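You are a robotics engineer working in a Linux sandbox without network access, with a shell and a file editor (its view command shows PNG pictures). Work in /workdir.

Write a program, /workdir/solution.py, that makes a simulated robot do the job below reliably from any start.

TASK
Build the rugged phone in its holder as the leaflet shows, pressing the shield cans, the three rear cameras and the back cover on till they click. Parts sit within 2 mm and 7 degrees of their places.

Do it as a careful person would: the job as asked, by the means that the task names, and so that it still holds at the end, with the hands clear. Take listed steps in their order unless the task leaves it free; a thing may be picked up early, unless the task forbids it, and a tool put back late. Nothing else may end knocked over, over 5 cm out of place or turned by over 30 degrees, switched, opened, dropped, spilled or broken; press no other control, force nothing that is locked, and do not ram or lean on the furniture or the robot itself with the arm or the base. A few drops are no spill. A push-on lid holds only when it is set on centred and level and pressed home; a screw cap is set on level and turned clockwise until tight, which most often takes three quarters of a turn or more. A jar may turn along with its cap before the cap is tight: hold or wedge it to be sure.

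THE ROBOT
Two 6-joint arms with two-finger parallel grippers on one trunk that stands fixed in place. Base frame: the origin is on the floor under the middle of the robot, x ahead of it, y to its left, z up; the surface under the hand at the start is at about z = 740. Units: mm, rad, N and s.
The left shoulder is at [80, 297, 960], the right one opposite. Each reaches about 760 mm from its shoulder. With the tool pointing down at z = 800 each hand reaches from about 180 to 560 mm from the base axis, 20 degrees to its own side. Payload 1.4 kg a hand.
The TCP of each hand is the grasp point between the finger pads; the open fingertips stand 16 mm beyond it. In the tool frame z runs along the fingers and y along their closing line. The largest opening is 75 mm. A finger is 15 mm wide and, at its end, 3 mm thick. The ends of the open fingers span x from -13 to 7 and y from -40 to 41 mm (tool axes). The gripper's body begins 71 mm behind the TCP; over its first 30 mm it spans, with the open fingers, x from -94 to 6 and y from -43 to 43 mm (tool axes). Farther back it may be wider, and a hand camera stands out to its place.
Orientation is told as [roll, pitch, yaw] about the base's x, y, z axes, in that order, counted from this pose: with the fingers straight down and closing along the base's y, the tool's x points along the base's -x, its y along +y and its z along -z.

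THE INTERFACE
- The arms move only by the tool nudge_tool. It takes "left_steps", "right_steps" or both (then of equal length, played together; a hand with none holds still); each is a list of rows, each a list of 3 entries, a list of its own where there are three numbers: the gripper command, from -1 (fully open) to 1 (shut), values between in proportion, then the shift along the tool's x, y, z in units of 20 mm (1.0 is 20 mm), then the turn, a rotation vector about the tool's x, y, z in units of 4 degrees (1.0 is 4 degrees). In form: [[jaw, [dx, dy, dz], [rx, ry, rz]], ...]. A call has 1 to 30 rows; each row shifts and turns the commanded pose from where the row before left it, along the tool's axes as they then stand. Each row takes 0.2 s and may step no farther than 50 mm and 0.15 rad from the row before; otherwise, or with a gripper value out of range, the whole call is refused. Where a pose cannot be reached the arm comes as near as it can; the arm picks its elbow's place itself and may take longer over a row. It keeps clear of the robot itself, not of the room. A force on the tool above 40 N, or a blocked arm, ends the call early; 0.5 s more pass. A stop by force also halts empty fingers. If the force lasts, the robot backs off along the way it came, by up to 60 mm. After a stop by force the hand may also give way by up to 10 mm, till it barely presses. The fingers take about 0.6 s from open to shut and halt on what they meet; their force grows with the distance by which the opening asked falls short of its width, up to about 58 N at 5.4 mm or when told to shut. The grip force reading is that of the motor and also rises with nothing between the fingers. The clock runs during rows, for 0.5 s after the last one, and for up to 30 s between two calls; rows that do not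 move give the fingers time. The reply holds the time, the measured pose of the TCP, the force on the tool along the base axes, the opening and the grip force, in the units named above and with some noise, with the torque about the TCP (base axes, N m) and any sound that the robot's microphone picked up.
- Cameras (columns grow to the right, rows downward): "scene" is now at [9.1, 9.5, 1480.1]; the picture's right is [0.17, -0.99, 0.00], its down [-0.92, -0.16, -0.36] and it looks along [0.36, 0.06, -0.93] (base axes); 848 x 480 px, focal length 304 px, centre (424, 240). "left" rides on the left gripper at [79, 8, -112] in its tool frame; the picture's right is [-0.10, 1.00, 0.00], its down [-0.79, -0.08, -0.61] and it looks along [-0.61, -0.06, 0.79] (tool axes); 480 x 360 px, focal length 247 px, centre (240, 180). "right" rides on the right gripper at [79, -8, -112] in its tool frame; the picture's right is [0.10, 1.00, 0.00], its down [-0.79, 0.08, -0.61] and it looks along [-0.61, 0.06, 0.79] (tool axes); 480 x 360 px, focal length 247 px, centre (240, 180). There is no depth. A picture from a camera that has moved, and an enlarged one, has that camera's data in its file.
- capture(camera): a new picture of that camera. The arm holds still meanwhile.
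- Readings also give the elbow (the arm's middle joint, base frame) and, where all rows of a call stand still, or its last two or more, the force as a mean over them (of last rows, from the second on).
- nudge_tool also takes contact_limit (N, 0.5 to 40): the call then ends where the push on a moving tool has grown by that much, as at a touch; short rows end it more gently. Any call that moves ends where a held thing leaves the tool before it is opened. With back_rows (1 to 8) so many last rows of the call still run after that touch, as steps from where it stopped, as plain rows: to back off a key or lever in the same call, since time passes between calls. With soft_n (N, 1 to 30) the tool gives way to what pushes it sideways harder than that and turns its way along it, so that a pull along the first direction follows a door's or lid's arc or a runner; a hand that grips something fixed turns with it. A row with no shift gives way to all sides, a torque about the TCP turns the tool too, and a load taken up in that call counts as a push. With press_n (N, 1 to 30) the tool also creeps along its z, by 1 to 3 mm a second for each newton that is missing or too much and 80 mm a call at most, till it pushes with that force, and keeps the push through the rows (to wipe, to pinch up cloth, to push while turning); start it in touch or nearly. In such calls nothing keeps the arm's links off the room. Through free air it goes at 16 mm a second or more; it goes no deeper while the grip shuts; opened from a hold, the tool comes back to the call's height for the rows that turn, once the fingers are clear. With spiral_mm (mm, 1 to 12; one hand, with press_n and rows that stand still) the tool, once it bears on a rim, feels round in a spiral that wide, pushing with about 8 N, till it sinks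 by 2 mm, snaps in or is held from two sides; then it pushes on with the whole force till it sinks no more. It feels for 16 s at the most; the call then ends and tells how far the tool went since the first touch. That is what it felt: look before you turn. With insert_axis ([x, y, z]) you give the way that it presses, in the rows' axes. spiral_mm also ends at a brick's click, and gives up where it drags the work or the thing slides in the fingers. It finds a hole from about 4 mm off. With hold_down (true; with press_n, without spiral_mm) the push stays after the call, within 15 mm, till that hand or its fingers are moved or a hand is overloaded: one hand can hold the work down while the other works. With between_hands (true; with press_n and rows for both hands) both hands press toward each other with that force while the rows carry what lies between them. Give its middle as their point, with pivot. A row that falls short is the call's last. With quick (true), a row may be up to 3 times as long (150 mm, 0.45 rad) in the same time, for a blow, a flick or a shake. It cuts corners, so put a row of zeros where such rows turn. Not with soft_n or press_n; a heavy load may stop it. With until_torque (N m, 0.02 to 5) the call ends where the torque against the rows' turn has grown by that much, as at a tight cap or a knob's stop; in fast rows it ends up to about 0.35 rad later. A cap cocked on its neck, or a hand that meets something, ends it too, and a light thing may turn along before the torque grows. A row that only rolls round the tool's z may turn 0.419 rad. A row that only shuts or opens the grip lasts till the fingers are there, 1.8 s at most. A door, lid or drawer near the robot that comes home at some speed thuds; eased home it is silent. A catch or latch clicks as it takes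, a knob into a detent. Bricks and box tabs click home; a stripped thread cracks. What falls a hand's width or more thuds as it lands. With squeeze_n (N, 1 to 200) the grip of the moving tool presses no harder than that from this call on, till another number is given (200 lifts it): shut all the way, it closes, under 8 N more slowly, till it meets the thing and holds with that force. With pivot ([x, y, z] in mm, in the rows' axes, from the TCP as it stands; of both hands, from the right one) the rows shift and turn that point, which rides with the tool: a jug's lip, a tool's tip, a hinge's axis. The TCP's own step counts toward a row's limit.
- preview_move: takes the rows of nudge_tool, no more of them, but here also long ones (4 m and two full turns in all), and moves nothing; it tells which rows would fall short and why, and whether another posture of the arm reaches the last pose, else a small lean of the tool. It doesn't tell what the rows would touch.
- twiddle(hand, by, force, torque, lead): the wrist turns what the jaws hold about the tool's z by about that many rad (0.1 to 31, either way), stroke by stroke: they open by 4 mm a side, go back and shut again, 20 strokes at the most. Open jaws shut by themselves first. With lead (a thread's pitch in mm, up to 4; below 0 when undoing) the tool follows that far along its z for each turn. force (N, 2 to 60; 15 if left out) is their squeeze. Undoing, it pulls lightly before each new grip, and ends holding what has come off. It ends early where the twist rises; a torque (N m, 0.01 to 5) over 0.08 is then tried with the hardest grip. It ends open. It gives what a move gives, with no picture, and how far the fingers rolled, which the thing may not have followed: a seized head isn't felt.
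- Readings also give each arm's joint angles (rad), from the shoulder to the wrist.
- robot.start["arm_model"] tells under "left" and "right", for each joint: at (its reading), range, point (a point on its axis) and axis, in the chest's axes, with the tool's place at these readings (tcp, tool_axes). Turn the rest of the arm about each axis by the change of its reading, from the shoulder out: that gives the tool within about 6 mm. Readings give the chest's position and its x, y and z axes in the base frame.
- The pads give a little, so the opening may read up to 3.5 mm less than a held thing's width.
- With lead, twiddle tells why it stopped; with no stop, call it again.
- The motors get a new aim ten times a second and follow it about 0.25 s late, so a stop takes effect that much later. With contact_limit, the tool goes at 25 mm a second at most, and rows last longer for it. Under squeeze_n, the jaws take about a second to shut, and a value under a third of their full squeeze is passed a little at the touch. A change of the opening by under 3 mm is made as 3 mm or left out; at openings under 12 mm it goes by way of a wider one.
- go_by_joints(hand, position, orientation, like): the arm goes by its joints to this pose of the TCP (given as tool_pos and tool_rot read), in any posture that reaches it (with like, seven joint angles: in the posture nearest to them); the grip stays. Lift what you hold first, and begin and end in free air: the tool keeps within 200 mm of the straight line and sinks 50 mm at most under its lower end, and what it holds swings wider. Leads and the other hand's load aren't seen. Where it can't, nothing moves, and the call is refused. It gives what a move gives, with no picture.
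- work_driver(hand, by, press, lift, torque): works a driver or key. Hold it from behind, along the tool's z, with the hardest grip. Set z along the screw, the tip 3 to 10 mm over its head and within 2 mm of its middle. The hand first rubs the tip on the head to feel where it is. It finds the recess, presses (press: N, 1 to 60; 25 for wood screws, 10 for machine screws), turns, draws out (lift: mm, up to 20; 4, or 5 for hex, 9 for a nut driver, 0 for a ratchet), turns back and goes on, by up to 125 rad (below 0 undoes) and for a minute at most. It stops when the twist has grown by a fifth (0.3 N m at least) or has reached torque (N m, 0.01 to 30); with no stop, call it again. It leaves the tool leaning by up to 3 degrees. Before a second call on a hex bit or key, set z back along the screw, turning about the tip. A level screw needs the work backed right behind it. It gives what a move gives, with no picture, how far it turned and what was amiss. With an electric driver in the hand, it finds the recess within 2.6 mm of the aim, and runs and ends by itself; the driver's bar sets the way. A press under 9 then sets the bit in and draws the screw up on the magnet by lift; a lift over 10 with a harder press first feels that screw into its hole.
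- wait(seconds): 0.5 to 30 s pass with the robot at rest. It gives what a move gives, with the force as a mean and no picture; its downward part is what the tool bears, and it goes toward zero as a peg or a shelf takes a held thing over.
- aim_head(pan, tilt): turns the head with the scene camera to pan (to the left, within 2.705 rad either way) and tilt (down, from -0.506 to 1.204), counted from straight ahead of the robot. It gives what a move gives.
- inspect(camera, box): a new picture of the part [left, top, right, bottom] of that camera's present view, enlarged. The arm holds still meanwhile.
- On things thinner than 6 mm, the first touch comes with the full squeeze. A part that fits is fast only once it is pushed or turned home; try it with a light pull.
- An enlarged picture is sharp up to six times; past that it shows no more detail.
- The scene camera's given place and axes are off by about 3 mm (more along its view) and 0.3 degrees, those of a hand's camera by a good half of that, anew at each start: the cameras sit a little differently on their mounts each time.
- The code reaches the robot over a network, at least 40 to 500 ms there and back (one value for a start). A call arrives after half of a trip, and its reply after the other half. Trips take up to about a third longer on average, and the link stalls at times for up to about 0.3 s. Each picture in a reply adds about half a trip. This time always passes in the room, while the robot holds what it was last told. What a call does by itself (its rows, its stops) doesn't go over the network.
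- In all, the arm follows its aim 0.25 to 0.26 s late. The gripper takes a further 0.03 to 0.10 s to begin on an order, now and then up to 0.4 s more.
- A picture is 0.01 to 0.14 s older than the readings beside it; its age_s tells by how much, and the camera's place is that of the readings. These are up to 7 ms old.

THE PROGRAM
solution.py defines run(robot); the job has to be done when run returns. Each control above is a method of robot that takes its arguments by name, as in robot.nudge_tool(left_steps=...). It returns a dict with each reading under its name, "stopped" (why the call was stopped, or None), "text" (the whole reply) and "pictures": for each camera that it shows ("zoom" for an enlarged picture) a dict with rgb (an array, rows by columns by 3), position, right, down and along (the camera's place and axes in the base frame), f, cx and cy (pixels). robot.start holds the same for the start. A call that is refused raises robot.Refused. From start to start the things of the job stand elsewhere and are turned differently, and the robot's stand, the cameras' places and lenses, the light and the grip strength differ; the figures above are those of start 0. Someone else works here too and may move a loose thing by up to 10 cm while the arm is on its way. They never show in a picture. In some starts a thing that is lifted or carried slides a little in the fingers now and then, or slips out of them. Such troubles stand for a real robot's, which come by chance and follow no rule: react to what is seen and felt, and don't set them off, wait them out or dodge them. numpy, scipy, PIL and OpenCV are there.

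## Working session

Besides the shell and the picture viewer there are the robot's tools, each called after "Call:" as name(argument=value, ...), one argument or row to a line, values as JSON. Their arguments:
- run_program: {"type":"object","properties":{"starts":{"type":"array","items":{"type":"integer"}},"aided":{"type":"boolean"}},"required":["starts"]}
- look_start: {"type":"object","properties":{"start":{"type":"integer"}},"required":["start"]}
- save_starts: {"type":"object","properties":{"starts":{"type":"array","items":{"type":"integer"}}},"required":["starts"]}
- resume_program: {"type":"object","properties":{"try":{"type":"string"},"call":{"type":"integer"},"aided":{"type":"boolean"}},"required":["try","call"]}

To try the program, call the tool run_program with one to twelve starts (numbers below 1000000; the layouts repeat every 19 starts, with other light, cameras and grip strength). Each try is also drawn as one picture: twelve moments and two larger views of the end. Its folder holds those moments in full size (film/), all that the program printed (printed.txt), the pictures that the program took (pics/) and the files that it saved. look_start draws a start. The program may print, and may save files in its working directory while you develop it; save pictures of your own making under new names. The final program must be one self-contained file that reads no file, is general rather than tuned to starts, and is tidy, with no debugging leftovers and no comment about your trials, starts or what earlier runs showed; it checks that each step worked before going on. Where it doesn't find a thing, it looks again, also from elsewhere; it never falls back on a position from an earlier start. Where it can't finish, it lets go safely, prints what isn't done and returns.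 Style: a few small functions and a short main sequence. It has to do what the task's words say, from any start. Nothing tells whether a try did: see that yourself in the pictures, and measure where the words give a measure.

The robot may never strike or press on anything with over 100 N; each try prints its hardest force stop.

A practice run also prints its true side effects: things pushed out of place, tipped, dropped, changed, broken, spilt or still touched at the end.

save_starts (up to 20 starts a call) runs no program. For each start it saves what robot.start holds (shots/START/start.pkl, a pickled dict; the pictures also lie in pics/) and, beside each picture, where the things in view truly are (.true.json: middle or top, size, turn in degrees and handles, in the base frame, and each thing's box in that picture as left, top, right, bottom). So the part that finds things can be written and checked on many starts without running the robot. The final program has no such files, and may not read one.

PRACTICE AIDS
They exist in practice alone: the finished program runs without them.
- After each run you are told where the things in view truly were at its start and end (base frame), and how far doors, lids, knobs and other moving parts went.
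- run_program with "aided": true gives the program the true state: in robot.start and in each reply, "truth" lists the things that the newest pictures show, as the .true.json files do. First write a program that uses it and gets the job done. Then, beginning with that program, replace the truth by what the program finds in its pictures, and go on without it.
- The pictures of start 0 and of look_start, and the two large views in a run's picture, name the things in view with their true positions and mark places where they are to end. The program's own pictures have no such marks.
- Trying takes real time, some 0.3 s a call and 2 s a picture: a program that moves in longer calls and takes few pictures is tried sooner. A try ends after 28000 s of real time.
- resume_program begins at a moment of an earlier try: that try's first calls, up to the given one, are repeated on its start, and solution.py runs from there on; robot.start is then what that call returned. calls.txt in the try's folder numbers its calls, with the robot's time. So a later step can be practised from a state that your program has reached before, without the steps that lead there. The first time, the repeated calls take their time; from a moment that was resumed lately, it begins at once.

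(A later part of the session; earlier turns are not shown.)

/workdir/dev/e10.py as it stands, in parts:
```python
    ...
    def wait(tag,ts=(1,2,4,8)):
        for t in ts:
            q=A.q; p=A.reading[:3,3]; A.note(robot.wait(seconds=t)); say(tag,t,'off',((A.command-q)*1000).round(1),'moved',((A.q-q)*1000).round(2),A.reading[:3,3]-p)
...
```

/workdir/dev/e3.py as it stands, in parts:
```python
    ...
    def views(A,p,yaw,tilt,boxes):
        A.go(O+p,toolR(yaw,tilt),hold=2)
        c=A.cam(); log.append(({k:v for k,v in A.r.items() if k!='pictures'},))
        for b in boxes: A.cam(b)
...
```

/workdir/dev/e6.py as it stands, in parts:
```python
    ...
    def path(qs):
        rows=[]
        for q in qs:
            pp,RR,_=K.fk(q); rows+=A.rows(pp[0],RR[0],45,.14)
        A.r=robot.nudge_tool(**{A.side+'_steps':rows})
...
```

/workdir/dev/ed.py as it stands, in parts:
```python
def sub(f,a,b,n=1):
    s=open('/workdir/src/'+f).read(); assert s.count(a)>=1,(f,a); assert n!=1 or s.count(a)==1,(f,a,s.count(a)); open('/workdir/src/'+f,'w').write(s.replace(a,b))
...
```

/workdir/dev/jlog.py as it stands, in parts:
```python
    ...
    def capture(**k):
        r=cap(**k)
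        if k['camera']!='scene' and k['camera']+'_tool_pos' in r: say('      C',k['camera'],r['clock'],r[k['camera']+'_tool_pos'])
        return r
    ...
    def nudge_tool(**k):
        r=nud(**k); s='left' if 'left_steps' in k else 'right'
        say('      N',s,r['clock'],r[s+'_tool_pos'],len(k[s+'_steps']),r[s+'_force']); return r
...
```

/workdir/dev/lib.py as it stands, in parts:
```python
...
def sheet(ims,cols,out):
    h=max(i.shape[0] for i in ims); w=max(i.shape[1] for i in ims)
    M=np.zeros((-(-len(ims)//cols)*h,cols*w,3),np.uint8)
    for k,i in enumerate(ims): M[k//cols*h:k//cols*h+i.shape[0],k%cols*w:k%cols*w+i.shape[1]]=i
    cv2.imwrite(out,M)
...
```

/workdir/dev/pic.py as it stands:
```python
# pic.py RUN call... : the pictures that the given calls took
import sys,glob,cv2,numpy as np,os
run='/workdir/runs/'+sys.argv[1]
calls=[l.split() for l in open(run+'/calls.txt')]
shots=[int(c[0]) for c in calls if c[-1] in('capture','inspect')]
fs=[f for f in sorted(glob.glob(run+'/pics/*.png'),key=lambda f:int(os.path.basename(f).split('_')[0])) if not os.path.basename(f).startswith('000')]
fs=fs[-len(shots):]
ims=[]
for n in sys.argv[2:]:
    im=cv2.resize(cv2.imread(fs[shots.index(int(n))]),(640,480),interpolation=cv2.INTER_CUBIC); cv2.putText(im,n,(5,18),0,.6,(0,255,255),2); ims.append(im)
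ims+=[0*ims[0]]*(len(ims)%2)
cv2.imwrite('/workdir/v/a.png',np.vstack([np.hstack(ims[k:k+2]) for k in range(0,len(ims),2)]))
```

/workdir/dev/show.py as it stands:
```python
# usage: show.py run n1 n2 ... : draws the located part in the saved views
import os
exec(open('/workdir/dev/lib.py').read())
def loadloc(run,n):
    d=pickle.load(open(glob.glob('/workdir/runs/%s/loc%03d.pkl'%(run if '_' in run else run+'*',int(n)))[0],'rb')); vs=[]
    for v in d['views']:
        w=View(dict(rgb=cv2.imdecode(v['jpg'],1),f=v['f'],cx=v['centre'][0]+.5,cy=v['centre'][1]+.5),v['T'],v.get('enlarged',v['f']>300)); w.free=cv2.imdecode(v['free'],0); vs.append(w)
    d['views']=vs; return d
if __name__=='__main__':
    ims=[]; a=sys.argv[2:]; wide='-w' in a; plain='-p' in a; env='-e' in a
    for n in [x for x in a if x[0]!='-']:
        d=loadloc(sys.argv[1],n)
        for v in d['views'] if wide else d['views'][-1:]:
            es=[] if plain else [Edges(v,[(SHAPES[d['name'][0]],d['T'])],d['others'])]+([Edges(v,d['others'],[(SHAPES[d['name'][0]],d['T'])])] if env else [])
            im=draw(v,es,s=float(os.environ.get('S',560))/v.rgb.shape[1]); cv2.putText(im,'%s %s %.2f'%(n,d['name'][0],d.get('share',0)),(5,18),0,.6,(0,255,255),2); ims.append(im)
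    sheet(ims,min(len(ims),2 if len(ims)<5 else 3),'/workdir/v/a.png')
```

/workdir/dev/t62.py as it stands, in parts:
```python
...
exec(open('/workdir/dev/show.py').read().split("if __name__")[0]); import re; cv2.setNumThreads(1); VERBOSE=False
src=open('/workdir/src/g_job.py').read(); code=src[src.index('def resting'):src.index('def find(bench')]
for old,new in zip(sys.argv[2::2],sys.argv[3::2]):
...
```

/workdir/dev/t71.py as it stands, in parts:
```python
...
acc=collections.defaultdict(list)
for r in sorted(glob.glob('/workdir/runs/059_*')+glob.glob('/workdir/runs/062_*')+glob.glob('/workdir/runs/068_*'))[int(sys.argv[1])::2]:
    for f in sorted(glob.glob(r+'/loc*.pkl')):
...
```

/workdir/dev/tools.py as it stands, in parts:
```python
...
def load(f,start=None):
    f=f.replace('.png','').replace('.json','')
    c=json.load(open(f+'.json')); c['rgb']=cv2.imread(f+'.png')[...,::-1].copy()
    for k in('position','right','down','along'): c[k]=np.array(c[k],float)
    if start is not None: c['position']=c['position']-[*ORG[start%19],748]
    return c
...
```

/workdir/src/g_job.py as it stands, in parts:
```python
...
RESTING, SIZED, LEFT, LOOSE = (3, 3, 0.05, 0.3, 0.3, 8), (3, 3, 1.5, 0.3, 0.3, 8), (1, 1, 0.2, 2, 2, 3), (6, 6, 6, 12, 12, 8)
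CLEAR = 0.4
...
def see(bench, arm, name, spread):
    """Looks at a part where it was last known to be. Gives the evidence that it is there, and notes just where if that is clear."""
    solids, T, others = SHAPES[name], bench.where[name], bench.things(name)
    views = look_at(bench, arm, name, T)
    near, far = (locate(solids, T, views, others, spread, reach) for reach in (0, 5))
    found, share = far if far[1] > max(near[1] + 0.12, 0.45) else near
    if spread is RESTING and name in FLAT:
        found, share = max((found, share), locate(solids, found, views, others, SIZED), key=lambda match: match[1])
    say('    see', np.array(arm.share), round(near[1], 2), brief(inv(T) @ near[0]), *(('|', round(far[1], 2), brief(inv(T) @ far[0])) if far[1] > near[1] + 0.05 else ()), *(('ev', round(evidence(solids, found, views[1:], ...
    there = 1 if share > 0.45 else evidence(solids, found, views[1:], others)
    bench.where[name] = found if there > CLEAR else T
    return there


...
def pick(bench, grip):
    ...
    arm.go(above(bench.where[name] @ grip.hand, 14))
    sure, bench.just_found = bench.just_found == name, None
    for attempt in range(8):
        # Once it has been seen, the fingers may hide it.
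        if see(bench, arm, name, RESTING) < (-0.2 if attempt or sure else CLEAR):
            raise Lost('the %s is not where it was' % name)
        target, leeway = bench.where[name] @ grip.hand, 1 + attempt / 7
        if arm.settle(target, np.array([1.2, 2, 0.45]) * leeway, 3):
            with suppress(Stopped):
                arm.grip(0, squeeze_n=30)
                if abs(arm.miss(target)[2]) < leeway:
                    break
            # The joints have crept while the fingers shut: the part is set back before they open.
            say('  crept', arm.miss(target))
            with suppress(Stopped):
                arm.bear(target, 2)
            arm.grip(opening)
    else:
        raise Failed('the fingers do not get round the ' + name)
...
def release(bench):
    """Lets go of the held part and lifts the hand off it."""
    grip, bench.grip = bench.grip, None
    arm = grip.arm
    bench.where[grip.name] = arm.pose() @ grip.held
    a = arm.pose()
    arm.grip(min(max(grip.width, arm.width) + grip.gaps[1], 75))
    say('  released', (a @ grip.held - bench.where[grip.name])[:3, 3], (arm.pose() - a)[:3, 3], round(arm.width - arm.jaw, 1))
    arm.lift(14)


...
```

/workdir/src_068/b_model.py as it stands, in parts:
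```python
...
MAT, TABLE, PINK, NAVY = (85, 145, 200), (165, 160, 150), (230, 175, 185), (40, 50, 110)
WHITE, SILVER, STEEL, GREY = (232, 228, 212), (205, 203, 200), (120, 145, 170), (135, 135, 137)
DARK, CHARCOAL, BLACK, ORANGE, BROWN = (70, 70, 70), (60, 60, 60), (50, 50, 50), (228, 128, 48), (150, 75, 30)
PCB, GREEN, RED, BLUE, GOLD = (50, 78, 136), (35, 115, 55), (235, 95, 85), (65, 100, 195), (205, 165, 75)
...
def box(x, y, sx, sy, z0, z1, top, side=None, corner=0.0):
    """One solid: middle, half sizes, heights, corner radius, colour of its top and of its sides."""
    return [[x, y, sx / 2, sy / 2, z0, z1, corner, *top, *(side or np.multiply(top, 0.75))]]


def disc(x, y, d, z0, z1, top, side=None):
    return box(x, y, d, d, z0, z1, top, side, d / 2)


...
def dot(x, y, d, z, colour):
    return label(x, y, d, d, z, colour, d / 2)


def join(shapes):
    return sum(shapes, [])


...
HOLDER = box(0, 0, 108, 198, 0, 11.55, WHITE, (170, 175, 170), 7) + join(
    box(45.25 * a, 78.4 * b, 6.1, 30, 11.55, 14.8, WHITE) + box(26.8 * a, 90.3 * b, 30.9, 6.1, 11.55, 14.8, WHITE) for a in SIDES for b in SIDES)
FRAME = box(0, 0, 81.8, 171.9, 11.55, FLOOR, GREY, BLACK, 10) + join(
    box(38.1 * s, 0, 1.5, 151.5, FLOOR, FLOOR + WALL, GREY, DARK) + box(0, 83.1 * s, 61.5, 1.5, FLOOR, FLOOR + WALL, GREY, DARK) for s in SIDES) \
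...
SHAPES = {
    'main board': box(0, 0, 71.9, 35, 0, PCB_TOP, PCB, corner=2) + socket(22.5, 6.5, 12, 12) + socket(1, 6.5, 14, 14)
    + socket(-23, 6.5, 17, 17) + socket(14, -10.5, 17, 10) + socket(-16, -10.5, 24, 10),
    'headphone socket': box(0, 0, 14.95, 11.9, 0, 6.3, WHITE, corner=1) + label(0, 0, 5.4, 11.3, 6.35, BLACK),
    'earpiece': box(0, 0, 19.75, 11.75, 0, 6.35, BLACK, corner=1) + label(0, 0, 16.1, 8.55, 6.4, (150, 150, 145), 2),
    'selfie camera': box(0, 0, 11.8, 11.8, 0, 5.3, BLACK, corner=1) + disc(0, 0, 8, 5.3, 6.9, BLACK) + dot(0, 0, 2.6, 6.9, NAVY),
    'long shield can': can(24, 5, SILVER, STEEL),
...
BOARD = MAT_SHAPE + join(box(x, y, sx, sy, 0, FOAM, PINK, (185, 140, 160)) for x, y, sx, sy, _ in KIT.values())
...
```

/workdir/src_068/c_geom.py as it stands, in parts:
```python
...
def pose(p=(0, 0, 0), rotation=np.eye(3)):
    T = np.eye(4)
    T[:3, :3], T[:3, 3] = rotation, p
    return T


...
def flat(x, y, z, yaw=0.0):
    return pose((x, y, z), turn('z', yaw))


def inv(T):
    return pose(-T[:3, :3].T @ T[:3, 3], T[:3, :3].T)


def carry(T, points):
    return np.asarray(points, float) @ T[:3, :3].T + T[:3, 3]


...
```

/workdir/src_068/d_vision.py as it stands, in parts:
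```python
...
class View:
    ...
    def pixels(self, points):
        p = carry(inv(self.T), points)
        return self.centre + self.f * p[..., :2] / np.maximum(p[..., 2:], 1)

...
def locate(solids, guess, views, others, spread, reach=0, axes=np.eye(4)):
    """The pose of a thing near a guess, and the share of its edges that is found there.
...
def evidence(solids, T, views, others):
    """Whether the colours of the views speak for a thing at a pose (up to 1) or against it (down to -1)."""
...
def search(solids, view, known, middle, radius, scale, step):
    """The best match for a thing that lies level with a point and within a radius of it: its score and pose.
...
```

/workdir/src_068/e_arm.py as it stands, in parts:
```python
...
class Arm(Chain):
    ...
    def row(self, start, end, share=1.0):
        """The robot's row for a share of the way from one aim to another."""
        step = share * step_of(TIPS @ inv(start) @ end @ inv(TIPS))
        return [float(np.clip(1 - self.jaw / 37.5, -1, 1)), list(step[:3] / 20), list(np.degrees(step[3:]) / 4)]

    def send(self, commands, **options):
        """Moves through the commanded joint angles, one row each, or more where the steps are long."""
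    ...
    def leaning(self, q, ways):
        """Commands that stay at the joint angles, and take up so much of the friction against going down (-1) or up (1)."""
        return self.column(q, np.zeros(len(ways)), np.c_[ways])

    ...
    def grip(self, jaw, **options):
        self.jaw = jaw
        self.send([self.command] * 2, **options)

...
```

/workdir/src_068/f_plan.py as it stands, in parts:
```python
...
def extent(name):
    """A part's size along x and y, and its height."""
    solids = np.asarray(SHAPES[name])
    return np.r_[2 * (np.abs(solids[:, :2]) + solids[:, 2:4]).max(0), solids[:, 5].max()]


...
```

View /workdir/v/a.png

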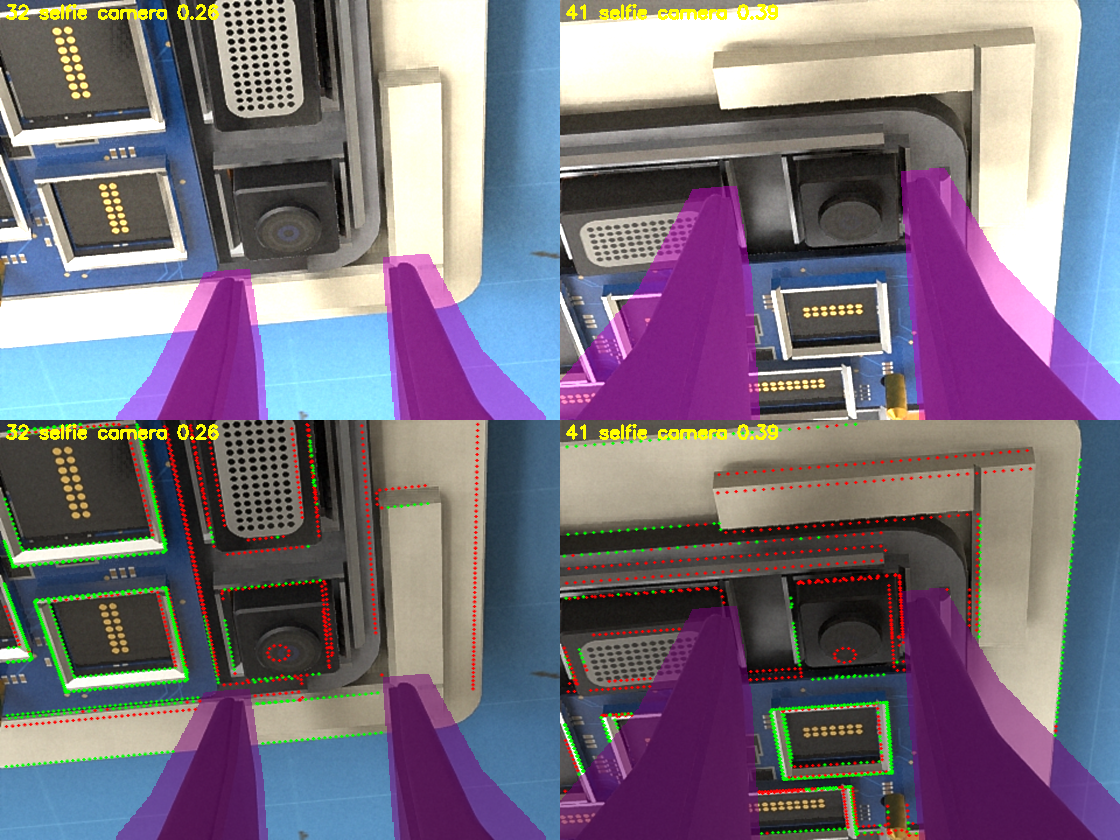

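```bash
cd /workdir && cat > dev/t72.py <<'EOF'
# how the board, the frame and the holder disagree in the checks after a release
exec(open('/workdir/dev/show.py').read().split("if __name__")[0]); import collections; cv2.setNumThreads(1)
def kind(s):
    for n,m in (('mat',BOARD),('holder',HOLDER),('frame',FRAME),*SHAPES.items()):
        if np.shape(m)==s.shape and np.allclose(m,s,atol=1e-3): return n
for r in sorted(glob.glob('/workdir/runs/068_*'))[int(sys.argv[1])::2]:
    out=[]
    for f in sorted(glob.glob(r+'/loc*.pkl')):
        d=pickle.load(open(f,'rb'))
        if 'T' not in d or len(d['views'])!=2 or d['spread']!=LEFT or d['T'][2,3]<14 or d['name'][0] not in ('headphone socket','earpiece','selfie camera','long shield can','small camera'): continue
        d=loadloc(os.path.basename(r),f[-7:-4]); name=d['name'][0]
        th={kind(s):(s,T) for s,T in d['others']}; th[name]=(SHAPES[name],d['T']); row=[]
        for k in ('main board','frame','holder'):
            T,sh=max((locate(*th[k],d['views'][1:] if k!='holder' else d['views'],[t for n,t in th.items() if n!=k],(1.5,1.5,.05,.05,.05,.5),reach,flat(*(inv(th[k][1])@d['T'])[:3,3])) for reach in (0,2)),key=lambda m:m[1])
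            p=d['T'][:3,3]; row.append('%s %.2f'%((carry(T@inv(th[k][1]),p)-p)[:2].round(1),sh))
        out.append('  %s %-8s board at %s | '%(f[-7:-4],name[:8],th['main board'][1][:2,3].round(1))+' | '.join(row))
    print(os.path.basename(r)); print('\n'.join(out))
EOF
export OMP_NUM_THREADS=1 OPENBLAS_NUM_THREADS=1; python3 dev/t72.py 0 > v/o1.txt & python3 dev/t72.py 1 > v/o2.txt; wait; cat v/o1.txt v/o2.txt | tr -s ' '
cat > solution.py <<'EOF'
import numpy as np
def show(r,tag):
    t=[x for x in r.get('truth',[]) if x['name']=='port guard']
    print(tag,r.get('right_tool_pos'),r.get('right_width'),r.get('right_force'),[(x['centre'],x.get('tilt')) for x in t],r.get('stopped'))
def run(robot):
    show(robot.start,'start')
    show(robot.nudge_tool(right_steps=[[0.3067,[0,0,0],[0,0,0]]]*2),'opened')
    show(robot.capture(camera='right'),'pic')
    show(robot.inspect(camera='right',box=[170,90,330,210]),'zoom')
    show(robot.wait(seconds=1),'wait')
    show(robot.capture(camera='right'),'pic')
EOF
```

```text
068_start112
 029 headphon board at [-0.1 47.8] | [-0. 0.] 0.85 | [-0. -0.] 0.60 | [-0.4 0. ] 0.90
 034 earpiece board at [-0.1 47.8] | [-0. 0.1] 0.84 | [-0. -0.1] 0.58 | [-0.1 -0.1] 0.83
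 039 selfie c board at [-0.1 47.8] | [-0.1 0. ] 0.74 | [0.1 0.4] 0.60 | [0. 0.] 0.90
 042 long shi board at [-0.1 47.8] | [-0.1 0. ] 0.91 | [0. 0.3] 0.45 | [0.4 0.2] 0.97
 055 small ca board at [-0.1 47.8] | [-0.3 0. ] 0.85 | [0.1 0.6] 0.67 | [ 0.2 -0.3] 0.82
068_start114
 023 headphon board at [ 0.2 47.8] | [0. 0.] 0.81 | [ 0.1 -0. ] 0.63 | [-0.1 0. ] 0.91
 027 earpiece board at [ 0.2 47.8] | [-0. 0.1] 0.82 | [ 0. -0.] 0.64 | [0. 0.1] 0.97
 030 selfie c board at [ 0.2 47.8] | [-0. 0.] 0.86 | [-0. -0.4] 0.50 | [-0.1 1.1] 0.94
 033 long shi board at [ 0.2 47.8] | [-0. 0.] 0.86 | [-0.3 -0.1] 0.46 | [-0.1 0.1] 0.97
 047 small ca board at [ 0.2 47.8] | [-0.7 -0. ] 0.57 | [0. 0.4] 0.75 | [0. 0.6] 0.87
068_start116
 039 headphon board at [-0.4 47.8] | [-0. 0.1] 0.80 | [-0. -0.] 0.62 | [0. 0.5] 0.83
 042 earpiece board at [-0.4 47.8] | [ 0. -0.] 0.81 | [-0.1 0. ] 0.58 | [0.1 0.3] 0.83
 045 selfie c board at [-0.4 47.8] | [0. 0.] 0.71 | [-0.2 1. ] 0.44 | [-0.3 0.8] 0.88
 050 long shi board at [-0.4 47.8] | [-0. 0.] 0.89 | [-0. 0.2] 0.70 | [-0.2 0.5] 0.94
 064 small ca board at [-0.4 47.8] | [0. 0.] 0.83 | [-0.6 0. ] 0.76 | [-0.6 0. ] 0.77
068_start118
 023 headphon board at [ 0.6 47.6] | [-0. 0.] 0.87 | [ 0. -0.] 0.73 | [0.2 0.1] 0.95
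 026 earpiece board at [ 0.6 47.6] | [-0. 0.] 0.83 | [ 0.1 -0. ] 0.58 | [0.4 0.1] 0.98
 029 selfie c board at [ 0.6 47.6] | [-0. 0.1] 0.78 | [ 0.2 -0.1] 0.52 | [0.3 0. ] 0.99
 032 long shi board at [ 0.6 47.6] | [ 0. -0.] 0.89 | [-0.1 -0. ] 0.64 | [0.2 0. ] 0.97
 044 small ca board at [ 0.6 47.6] | [-0.1 -0. ] 0.88 | [0.3 0.3] 0.66 | [ 0.4 -0.8] 0.82
068_start120
 023 headphon board at [ 0.2 47.4] | [-0. 0.1] 0.69 | [-0.1 -0. ] 0.54 | [-0.5 0.3] 0.74
 027 earpiece board at [ 0.2 47.4] | [0. 0.2] 0.77 | [-0.1 -0. ] 0.44 | [-0.4 0.3] 0.75
 030 selfie c board at [ 0.2 47.4] | [ 0. -0.] 0.62 | [-1.2 0.6] 0.19 | [0. 0.4] 0.86
 036 long shi board at [ 0.2 47.4] | [-0.1 0. ] 0.80 | [0.4 0.1] 0.61 | [-0.1 0.6] 0.92
 049 small ca board at [ 0.2 47.4] | [-0.3 0. ] 0.77 | [0.6 0. ] 0.62 | [ 0.4 -0.9] 0.81
068_start122
 025 headphon board at [ 0.4 47.7] | [-0.1 -0. ] 0.76 | [-0. 0.] 0.53 | [-0.3 0.1] 0.83
 029 earpiece board at [ 0.4 47.7] | [-0. 0.] 0.78 | [-0.1 0. ] 0.51 | [-0.1 -0. ] 0.82
 032 selfie c board at [ 0.4 47.7] | [0. 0.1] 0.74 | [ 0.2 -0. ] 0.48 | [0. 0.] 0.87
 036 long shi board at [ 0.4 47.7] | [-0.1 0.1] 0.76 | [ 0.2 -0.4] 0.47 | [ 0.3 -0.4] 0.98
 052 small ca board at [ 0.4 47.7] | [-0. 0.1] 0.75 | [ 0.4 -0.3] 0.44 | [0.6 0.2] 0.90
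068_start113
 025 headphon board at [-0.3 47.6] | [-0.1 0. ] 0.88 | [-0.1 -0.1] 0.66 | [-0.2 0.1] 0.94
 028 earpiece board at [-0.3 47.6] | [-0.1 0.1] 0.90 | [ 0. -0.1] 0.54 | [-0.1 0. ] 0.87
 032 selfie c board at [-0.3 47.6] | [0. 0.] 0.73 | [0.1 0.8] 0.48 | [-0.1 0.6] 0.92
 036 long shi board at [-0.3 47.6] | [0.1 0. ] 0.91 | [-0.1 0.3] 0.61 | [-0.5 0.5] 0.95
 048 small ca board at [-0.3 47.6] | [0. 0.] 0.87 | [-0.5 0.3] 0.73 | [-0.6 0.2] 0.84
068_start115
 027 headphon board at [ 0.6 47.4] | [ 0.1 -0. ] 0.81 | [0.3 0.2] 0.72 | [-0.1 0.2] 0.85
 031 earpiece board at [ 0.6 47.4] | [ 0. -0.1] 0.72 | [0.3 0.1] 0.73 | [-0. -0.2] 0.88
 038 selfie c board at [ 0.6 47.4] | [-0.1 -0. ] 0.66 | [0.3 0.6] 0.54 | [0.3 0.3] 0.88
 042 long shi board at [ 0.6 47.4] | [-0.3 -0. ] 0.84 | [-0. 0.1] 0.65 | [ 1.1 -2.3] 0.75
 072 small ca board at [ 0.6 47.4] | [-0.2 -0. ] 0.75 | [0.1 0.2] 0.75 | [-0.1 0.4] 0.89
068_start117
 023 headphon board at [-0.4 47.9] | [-0. 0.] 0.87 | [-0. -0.] 0.63 | [0.1 0.1] 0.93
 027 earpiece board at [-0.4 47.9] | [-0. 0.] 0.88 | [-0.1 -0. ] 0.63 | [ 0.2 -0. ] 0.96
 030 selfie c board at [-0.4 47.9] | [0. 0.1] 0.80 | [0.6 0. ] 0.43 | [ 0.3 -0. ] 0.94
 035 long shi board at [-0.4 47.9] | [0. 0.] 0.93 | [-0.8 -0.1] 0.60 | [-0.5 -0. ] 0.97
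 048 small ca board at [-0.4 47.9] | [-0.1 0.1] 0.93 | [0. 0.1] 0.84 | [0.5 0.1] 0.86
068_start119
 032 headphon board at [-0.4 47.9] | [-0. 0.] 0.85 | [-0.1 0. ] 0.67 | [0.2 0.2] 0.91
 036 earpiece board at [-0.4 47.9] | [-0. 0.1] 0.87 | [-0. -0.] 0.58 | [0.3 0.2] 0.96
 039 selfie c board at [-0.4 47.9] | [-0. 0.1] 0.84 | [ 0. -0.1] 0.51 | [0.2 0.1] 0.97
 043 long shi board at [-0.4 47.9] | [ 0. -0.] 0.89 | [-0.7 0.4] 0.39 | [-0.1 0.3] 0.98
 058 small ca board at [-0.4 47.9] | [-0. 0.] 0.90 | [-0.2 0. ] 0.77 | [-0.4 0.3] 0.85
068_start121
 031 headphon board at [-0.4 47.9] | [-0. 0.] 0.79 | [ 0. -0.] 0.69 | [0.1 0.1] 0.92
 034 earpiece board at [-0.4 47.9] | [-0. 0.1] 0.86 | [-0.1 -0.1] 0.60 | [0.3 0. ] 0.97
 037 selfie c board at [-0.4 47.9] | [0. 0.1] 0.81 | [ 0.2 -0.1] 0.48 | [0.4 0. ] 0.94
 040 long shi board at [-0.4 47.9] | [-0. 0.] 0.92 | [-0.2 -0.1] 0.58 | [ 0.2 -0. ] 0.95
 052 small ca board at [-0.4 47.9] | [0.1 0. ] 0.90 | [-0.3 -0. ] 0.85 | [0. 0.2] 0.87
068_start123
 024 headphon board at [-0.5 47.9] | [-0.1 0. ] 0.83 | [-0.2 -0. ] 0.62 | [0.1 0.1] 0.92
 027 earpiece board at [-0.5 47.9] | [-0. 0.1] 0.85 | [-0.1 -0. ] 0.56 | [ 0.2 -0. ] 0.88
 032 selfie c board at [-0.5 47.9] | [ 0. -0.] 0.76 | [-0.3 -0.3] 0.35 | [0.2 1.2] 0.96
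 033 selfie c board at [-0.5 47.9] | [-0. 0.] 0.82 | [-0.3 0.6] 0.62 | [0.3 1.1] 0.89
 034 selfie c board at [-0.5 47.9] | [-0. 0.] 0.82 | [-0.3 0.6] 0.59 | [0.3 1.1] 0.89
 043 selfie c board at [-0.5 47.9] | [-0. -0.] 0.83 | [-1.3 0.3] 0.56 | [-0.9 0.8] 0.86
 044 selfie c board at [-0.5 47.9] | [-0. -0.] 0.83 | [-1.3 0.3] 0.57 | [-0.9 0.8] 0.86
 052 selfie c board at [-0.5 47.9] | [ 0. -0.] 0.81 | [-1.3 0.4] 0.60 | [-0.9 0.4] 0.89
 053 selfie c board at [-0.5 47.9] | [ 0. -0.] 0.81 | [-1.2 0.4] 0.56 | [-0.9 0.4] 0.89
 061 selfie c board at [-0.5 47.9] | [-0. 0.1] 0.76 | [-0.9 0.2] 0.51 | [-0.5 -0.2] 0.93
 064 long shi board at [-0.5 47.9] | [ 0. -0.1] 0.89 | [-0.9 0.4] 0.61 | [-1. 0.2] 0.93
 078 small ca board at [-0.5 47.9] | [-0.1 0.1] 0.86 | [-0.1 0.1] 0.77 | [ 0.1 -1.1] 0.85
```

Call:
resume_program(
  try="068_start118",
  call=542,
  aided=true,
)

```text
start 118: the program ran to its end; ended at 923 s after 5 calls; force stops 0; side effects: rp motor is still touched; rp guard is still touched; picture: runs/069_start118/film.png
truly, at the start (base frame, mm): earpiece middle [503.0, 311.0, 759.0], turned 0.0 degrees; selfie camera middle [503.0, 361.0, 759.0], turned -90.0 degrees; headphone socket middle [503.0, 408.0, 759.0], turned -90.0 degrees; loudspeaker middle [503.0, -169.0, 759.0], turned -90.0 degrees; vibration motor middle [503.0, -229.0, 759.0], turned -90.0 degrees; sim reader middle [438.0, -169.0, 759.0], turned 0.0 degrees; antenna strip middle [448.0, -229.0, 759.0], turned -90.0 degrees; antenna strip middle [403.0, -229.0, 759.0], turned -90.0 degrees; main board middle [463.0, 246.0, 758.0], turned -90.0 degrees; camera bracket middle [379.0, 231.0, 753.0], turned 175.0 degrees; charge port board middle [333.0, -169.0, 758.0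], turned -90.0 degrees; port guard middle [333.0, -229.0, 759.0], turned -90.0 degrees; flat battery middle [473.0, -82.0, 760.0], turned -90.0 degrees; charging coil middle [338.0, -84.0, 758.0], turned -90.0 degrees; long shield can middle [433.0, 311.0, 758.0], turned -90.0 degrees; short shield can middle [433.0, 361.0, 758.0], turned 0.0 degrees
truly, at the end (base frame, mm): earpiece middle [460.0, 160.0, 767.0], turned -90.0 degrees; selfie camera middle [486.0, 160.0, 767.0], turned -90.0 degrees; loudspeaker middle [439.0, 29.0, 767.0], turned -90.0 degrees; vibration motor middle [466.0, 29.0, 767.0], turned -90.0 degrees; sim reader middle [487.0, 29.0, 766.0], turned -90.0 degrees; antenna strip middle [448.0, -229.0, 759.0], turned -90.0 degrees; antenna strip middle [403.0, -229.0, 759.0], turned -90.0 degrees; main board middle [460.0, 133.0, 768.0], turned -90.0 degrees; camera bracket middle [460.0, 133.0, 771.0], turned -90.0 degrees; charge port board middle [461.0, 11.0, 768.0], turned -90.0 degrees; port guard middle [460.0, 6.0, 771.0], turned -83.0 degrees; flat battery middle [473.0, -82.0, 760.0], turned -90.0 degrees; charging coil middle [338.0, -84.0, 758.0], turned -90.0 degrees; long shield can middle [444.0, 122.0, 770.0], turned -91.0 degrees; short shield can middle [474.0, 122.0, 770.0], turned -91.0 degrees; large camera middle [437.0, 139.0, 772.0], turned -90.0 degrees
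start [460.2, 8.9, 788.0] 13.0 [1.1, 1.5, 1.1] [([461.0, 12.0, 770.0], 1)] None
opened [459.4, 8.6, 786.9] 25.9 [1.2, 0.9, -1.0] [([460.0, 6.0, 771.0], 23)] None
pic None None None [([460.0, 6.0, 771.0], 23)] None
zoom None None None [([460.0, 6.0, 771.0], 23)] None
wait [459.3, 8.5, 786.8] 25.9 [1.8, 1.4, 0.2] [([460.0, 6.0, 771.0], 23)] None
pic None None None [([460.0, 6.0, 771.0], 23)] None
```

```bash
cd /workdir && ls runs/069_start118/pics | tail -8; python3 -c "
import cv2,glob,numpy as np,os
fs=sorted(glob.glob('runs/069_start118/pics/*zoom*.png'),key=os.path.getmtime)
print(fs[-2:])
b=cv2.imread(fs[-1]); cv2.imwrite('v/b.png',cv2.resize(b,(640,480)))"; python3 dev/pic.py 068_start118 537 542; python3 -c "
import cv2,numpy as np
a,b=cv2.imread('/workdir/v/a.png'),cv2.imread('/workdir/v/b.png'); cv2.imwrite('/workdir/v/a.png',np.hstack([a[:,640:],b]))"
```

```text
595_zoom.json
595_zoom.png
597_right.json
597_right.png
598_zoom.json
598_zoom.png
600_right.json
600_right.png
['runs/069_start118/pics/595_zoom.png', 'runs/069_start118/pics/598_zoom.png']
```

View /workdir/v/a.png

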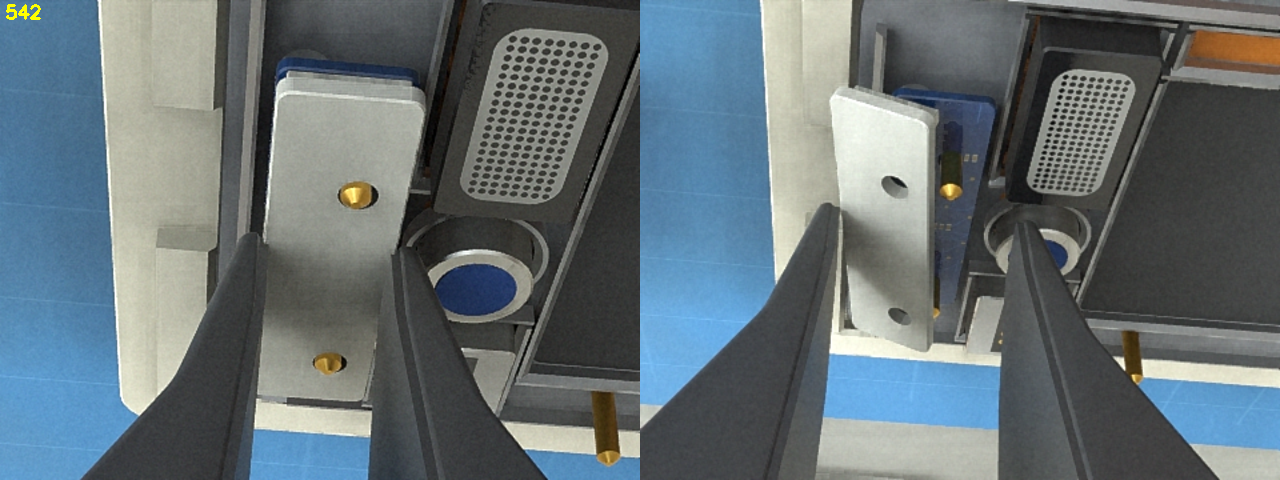

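```bash
cd /workdir && cat > dev/st7.py <<'EOF'
# motion of the hand at release, and creep at the grip
import re,sys,glob,numpy as np,collections
np.set_printoptions(precision=2,suppress=True,linewidth=200)
for pre in sys.argv[1:]:
    rel=[]; crept=0; picks=0
    for f in glob.glob('/workdir/runs/%s*/log.txt'%pre):
        s=open(f).read(); crept+=s.count('crept'); picks+=s.count('gripped'); last=None
        for l in s.splitlines():
            m=re.search(r'down \d+ .*\] \[([^\]]*)\] \[[^\]]*\] F \[([^\]]*)\]',l)
            if m: last=np.array(m[1].split()+m[2].split(),float)
            m=re.search(r'released \[[^\]]*\] \[([^\]]*)\]',l)
            if m and last is not None: rel.append(np.r_[np.array(m[1].split(),float),last])
    r=np.array(rel); print(pre,len(r),'crept',crept,'of',picks)
    q=[1,5,25,50,75,95,99]
    print(' dz',np.percentile(r[:,2],q),'\n side',np.percentile(np.hypot(r[:,0],r[:,1]),q),'\n corr dz~offz, Fz',np.corrcoef(r[:,[2,5,8]].T)[0,1:],'dx~offx,Fx',np.corrcoef(r[:,[0,3,6]].T)[0,1:],'dy~offy,Fy',np.corrcoef(r[:,[1,4,7]].T)[0,1:])
EOF
python3 dev/st7.py 062 068
```

```text
062 338 crept 11 of 338
 dz [-1.66 -1.04 -0.2  -0.03  0.08  0.26  0.87] 
 side [0.   0.01 0.13 0.29 0.6  1.35 2.19] 
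 corr dz~offz, Fz [-0.02  0.1 ] dx~offx,Fx [-0.01 -0.27] dy~offy,Fy [-0.08 -0.22]
068 271 crept 7 of 271
 dz [-1.14 -0.69 -0.18  0.    0.1   0.37  0.71] 
 side [0.   0.03 0.14 0.35 0.76 1.7  2.25] 
 corr dz~offz, Fz [ 0.04 -0.05] dx~offx,Fx [-0.13 -0.42] dy~offy,Fy [-0.14 -0.27]
```

```bash
cd /workdir && cat > dev/t73.py <<'EOF'
# crops of one part in the checks after release
exec(open('/workdir/dev/show.py').read().split("if __name__")[0])
ims=[]
for r in sorted(glob.glob('/workdir/runs/062_*')+glob.glob('/workdir/runs/068_*')):
    for f in sorted(glob.glob(r+'/loc*.pkl')):
        d=pickle.load(open(f,'rb'))
        if 'T' in d and d['name']==[sys.argv[1]] and len(d['views'])==2 and d['spread']==LEFT and d['T'][2,3]>14:
            d=loadloc(os.path.basename(r),f[-7:-4]); v=d['views'][1]; c=v.pixels(carry(d['T'],(0,0,4)))
            h=int(0.9*extent(sys.argv[1]).max()*v.f/np.linalg.norm(v.T[:3,3]-d['T'][:3,3]))
            im=cv2.resize(cv2.getRectSubPix(v.rgb,(2*h,2*h),tuple(map(float,c))),(210,210),interpolation=cv2.INTER_CUBIC)
            im=np.clip(im[...,::-1]*1.7,0,255).astype(np.uint8).copy(); cv2.putText(im,'%s %.2f'%(r[-3:],d['share']),(3,14),0,.5,(0,255,255),1); ims.append(im); break
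sheet(ims,6,'/workdir/v/a.png')
EOF
python3 dev/t73.py 'selfie camera' && echo ok
```

```text
ok
```

View /workdir/v/a.png

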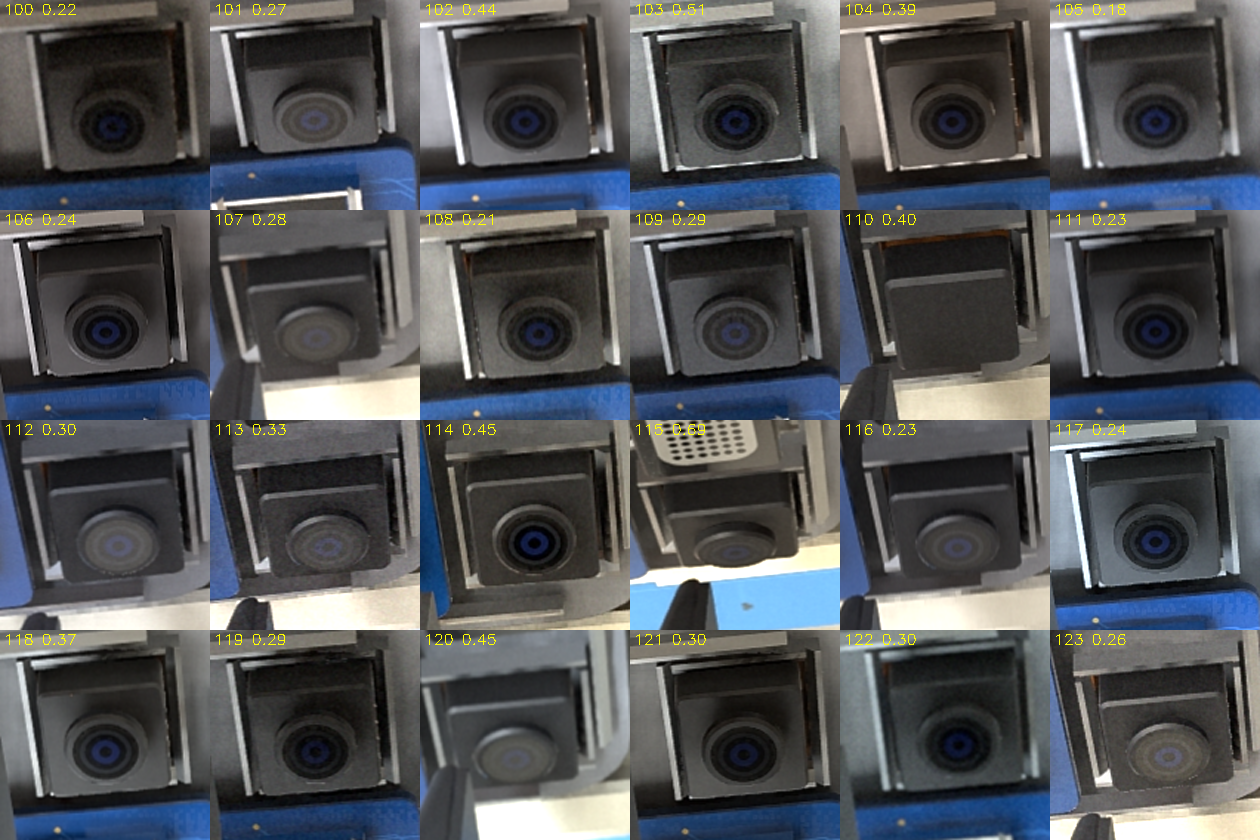

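```bash
cd /workdir && cat > dev/t74.py <<'EOF'
# model variants of the selfie camera
exec(open('/workdir/dev/show.py').read().split("if __name__")[0]); cv2.setNumThreads(1)
g=lambda v:(v,v,v)
V={'old':SHAPES['selfie camera'],
 'side':box(0,0,11.8,11.8,0,5.3,g(58),g(36),1)+disc(0,0,8,5.3,6.9,g(58),g(50))+dot(0,0,2.6,6.9,(45,55,115)),
 'side+barrel':box(0,0,11.8,11.8,0,5.3,g(58),g(36),1)+disc(0,0,8,5.3,6.9,g(58),g(36))+dot(0,0,2.6,6.9,(45,55,115)),
 'side+lens':box(0,0,11.8,11.8,0,5.3,g(58),g(36),1)+disc(0,0,8,5.3,6.9,g(58),g(50))+dot(0,0,6.6,6.9,g(38))+dot(0,0,2.6,6.95,(40,50,100)),
 'small':box(0,0,11.4,11.4,0,5.3,g(58),g(36),1)+disc(0,0,8,5.3,6.9,g(58),g(50))+dot(0,0,2.6,6.9,(45,55,115)),
 'low':box(0,0,11.8,11.8,0,5.0,g(58),g(36),1)+disc(0,0,8,5.0,6.6,g(58),g(50))+dot(0,0,2.6,6.6,(45,55,115)),
 'high':box(0,0,11.8,11.8,0,5.6,g(58),g(36),1)+disc(0,0,8,5.6,7.2,g(58),g(50))+dot(0,0,2.6,7.2,(45,55,115)),}
D={True:[],False:[]}
for r in sorted(glob.glob('/workdir/runs/059_*')+glob.glob('/workdir/runs/062_*')+glob.glob('/workdir/runs/068_*')):
    seen=set()
    if r.endswith('062_start110'): continue
    for f in sorted(glob.glob(r+'/loc*.pkl'))[:60]:
        d=pickle.load(open(f,'rb'))
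        if 'T' in d and d['name']==['selfie camera'] and len(d['views'])==2 and (d['T'][2,3]>14) not in seen:
            seen.add(d['T'][2,3]>14); D[d['T'][2,3]>14].append(loadloc(os.path.basename(r),f[-7:-4]))
for k,s in V.items():
  for left in (True,False):
    rows=[]
    for d in D[left]:
        near,far=(locate(s,d['guess'],d['views'],d['others'],LEFT if left else RESTING,r) for r in (0,5))
        T,sh=far if far[1]>max(near[1]+.12,.45) else near
        rows.append((near[1],far[1],np.linalg.norm((far[0]-near[0])[:2,3]),*(T[:2,3]-((26,74) if left else (43,275))),evidence(s,T,d['views'][1:],d['others'])))
    a=np.array(rows); print('%-12s'%k,left,len(a),'near',np.percentile(a[:,0],[5,50]),'far',np.percentile(a[:,1],[5,50]),'apart>1:',(a[:,2]>1).sum(),'mean',a[:,3:5].mean(0),'sd',a[:,3:5].std(0),'max',np.hypot(*a[:,3:5].T).max().round(2),'ev',np.percentile(a[:,5],[0,50]))
EOF
OMP_NUM_THREADS=1 python3 dev/t74.py
```

```text
old          True 34 near [0.21 0.29] far [0.32 0.37] apart>1: 30 mean [-0.21  0.03] sd [0.59 0.61] max 2.1 ev [0.61 0.73]
old          False 34 near [0.71 0.86] far [0.73 0.86] apart>1: 1 mean [-0.05 -0.09] sd [0.44 0.08] max 1.55 ev [0.44 0.5 ]
side         True 34 near [0.27 0.37] far [0.28 0.38] apart>1: 30 mean [-0.24  0.31] sd [0.55 0.6 ] max 2.12 ev [0.64 0.73]
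side         False 34 near [0.63 0.75] far [0.63 0.75] apart>1: 0 mean [-0.12 -0.08] sd [0.43 0.09] max 1.57 ev [0.45 0.49]
side+barrel  True 34 near [0.31 0.39] far [0.27 0.4 ] apart>1: 28 mean [0.03 0.23] sd [0.42 0.34] max 1.29 ev [0.62 0.74]
side+barrel  False 34 near [0.6 0.7] far [0.53 0.7 ] apart>1: 1 mean [-0.16 -0.05] sd [0.54 0.11] max 1.98 ev [0.45 0.49]
side+lens    True 34 near [0.32 0.41] far [0.24 0.37] apart>1: 25 mean [-0.07  0.07] sd [0.35 0.31] max 1.06 ev [0.64 0.76]
side+lens    False 34 near [0.46 0.7 ] far [0.48 0.7 ] apart>1: 1 mean [-0.13 -0.06] sd [0.43 0.09] max 1.56 ev [0.42 0.5 ]
small        True 34 near [0.21 0.31] far [0.3  0.41] apart>1: 32 mean [-0.16  0.18] sd [0.59 0.5 ] max 1.69 ev [0.63 0.74]
small        False 34 near [0.56 0.63] far [0.56 0.63] apart>1: 0 mean [ 0.11 -0.06] sd [0.51 0.18] max 1.67 ev [0.47 0.5 ]
low          True 34 near [0.25 0.36] far [0.27 0.39] apart>1: 30 mean [-0.18  0.23] sd [0.62 0.69] max 2.07 ev [0.66 0.73]
low          False 34 near [0.63 0.76] far [0.63 0.76] apart>1: 0 mean [-0.01 -0.19] sd [0.47 0.1 ] max 1.55 ev [0.47 0.5 ]
high         True 34 near [0.27 0.37] far [0.29 0.38] apart>1: 28 mean [-0.33  0.43] sd [0.63 0.56] max 2.2 ev [0.63 0.73]
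high         False 34 near [0.49 0.75] far [0.54 0.75] apart>1: 1 mean [-0.28  0.1 ] sd [0.7  0.15] max 2.67 ev [0.43 0.47]
```

```bash
cd /workdir && cat > /tmp/e2.py <<'EOF'
exec(open('/workdir/dev/ed.py').read())
sub('b_model.py',"""box(0, 0, 11.8, 11.8, 0, 5.3, BLACK, corner=1) + disc(0, 0, 8, 5.3, 6.9, BLACK) + dot(0, 0, 2.6, 6.9, NAVY),""",
"""box(0, 0, 11.8, 11.8, 0, 5.3, CHARCOAL, JET, 1) + disc(0, 0, 8, 5.3, 6.9, CHARCOAL, BLACK) + dot(0, 0, 6.6, 6.9, JET)
    + dot(0, 0, 2.6, 6.95, NAVY),""")
sub('b_model.py',"""DARK, CHARCOAL, BLACK, ORANGE, BROWN = (70, 70, 70), (60, 60, 60), (50, 50, 50), (228, 128, 48), (150, 75, 30)""",
"""DARK, CHARCOAL, BLACK, JET, ORANGE, BROWN = (70, 70, 70), (60, 60, 60), (50, 50, 50), (38, 38, 38), (228, 128, 48), (150, 75, 30)""")
sub('g_job.py',"""*(('ev', round(evidence(solids, found, views[1:], others), 2)) if share < 0.45 else ()))""","""'ev', round(evidence(solids, found, views[1:], others), 2))""")
sub('g_job.py',"""    there = 1 if share > 0.45 else evidence(solids, found, views[1:], others)
""","""    there = evidence(solids, found, views[1:], others) + CLEAR * (share > 0.45)
""")
sub('g_job.py',"""    a = arm.pose()
    arm.grip(""","""    a = arm.pose()
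    # A hand that still leans on a part would spring as the fingers open, and flip it.
    arm.send(arm.leaning(arm.q, [0.1, 0.1]))
    b = arm.pose()
    arm.grip(""")
sub('g_job.py',"""(a @ grip.held - bench.where[grip.name])[:3, 3], (arm.pose() - a)[:3, 3]""","""(b - a)[:3, 3], (arm.pose() - b)[:3, 3]""")
EOF
python3 /tmp/e2.py && grep -n "def release" -A16 src/g_job.py
```

```text
251:def release(bench):
252-    """Lets go of the held part and lifts the hand off it."""
253-    grip, bench.grip = bench.grip, None
254-    arm = grip.arm
255-    bench.where[grip.name] = arm.pose() @ grip.held
256-    a = arm.pose()
257-    # A hand that still leans on a part would spring as the fingers open, and flip it.
258-    arm.send(arm.leaning(arm.q, [0.1, 0.1]))
259-    b = arm.pose()
260-    arm.grip(min(max(grip.width, arm.width) + grip.gaps[1], 75))
261-    say('  released', (b - a)[:3, 3], (arm.pose() - b)[:3, 3], round(arm.width - arm.jaw, 1))
262-    arm.lift(14)
263-
264-
265-def lay_aside(bench):
266-    """After a mishap: lets go of what a hand still holds, on a free place if it can, and else right under the hand."""
267-    grip = bench.grip
```

```bash
cd /workdir && cat > /tmp/e3.py <<'EOF'
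exec(open('/workdir/dev/ed.py').read())
sub('g_job.py',"CLEAR * (share > 0.45)","0.55 * (share > 0.45)")
sub('g_job.py',"""    arm.send(arm.leaning(arm.q, [0.1, 0.1]))
""","""    with suppress(Stopped):
        arm.send(arm.leaning(arm.q, [0.1, 0.1]))
""")
EOF
python3 /tmp/e3.py && dev/mk.sh none && python3 -c "
import ast;ast.parse(open('solution.py').read())" && cp -r src src_070
```

```text
(no output)
```

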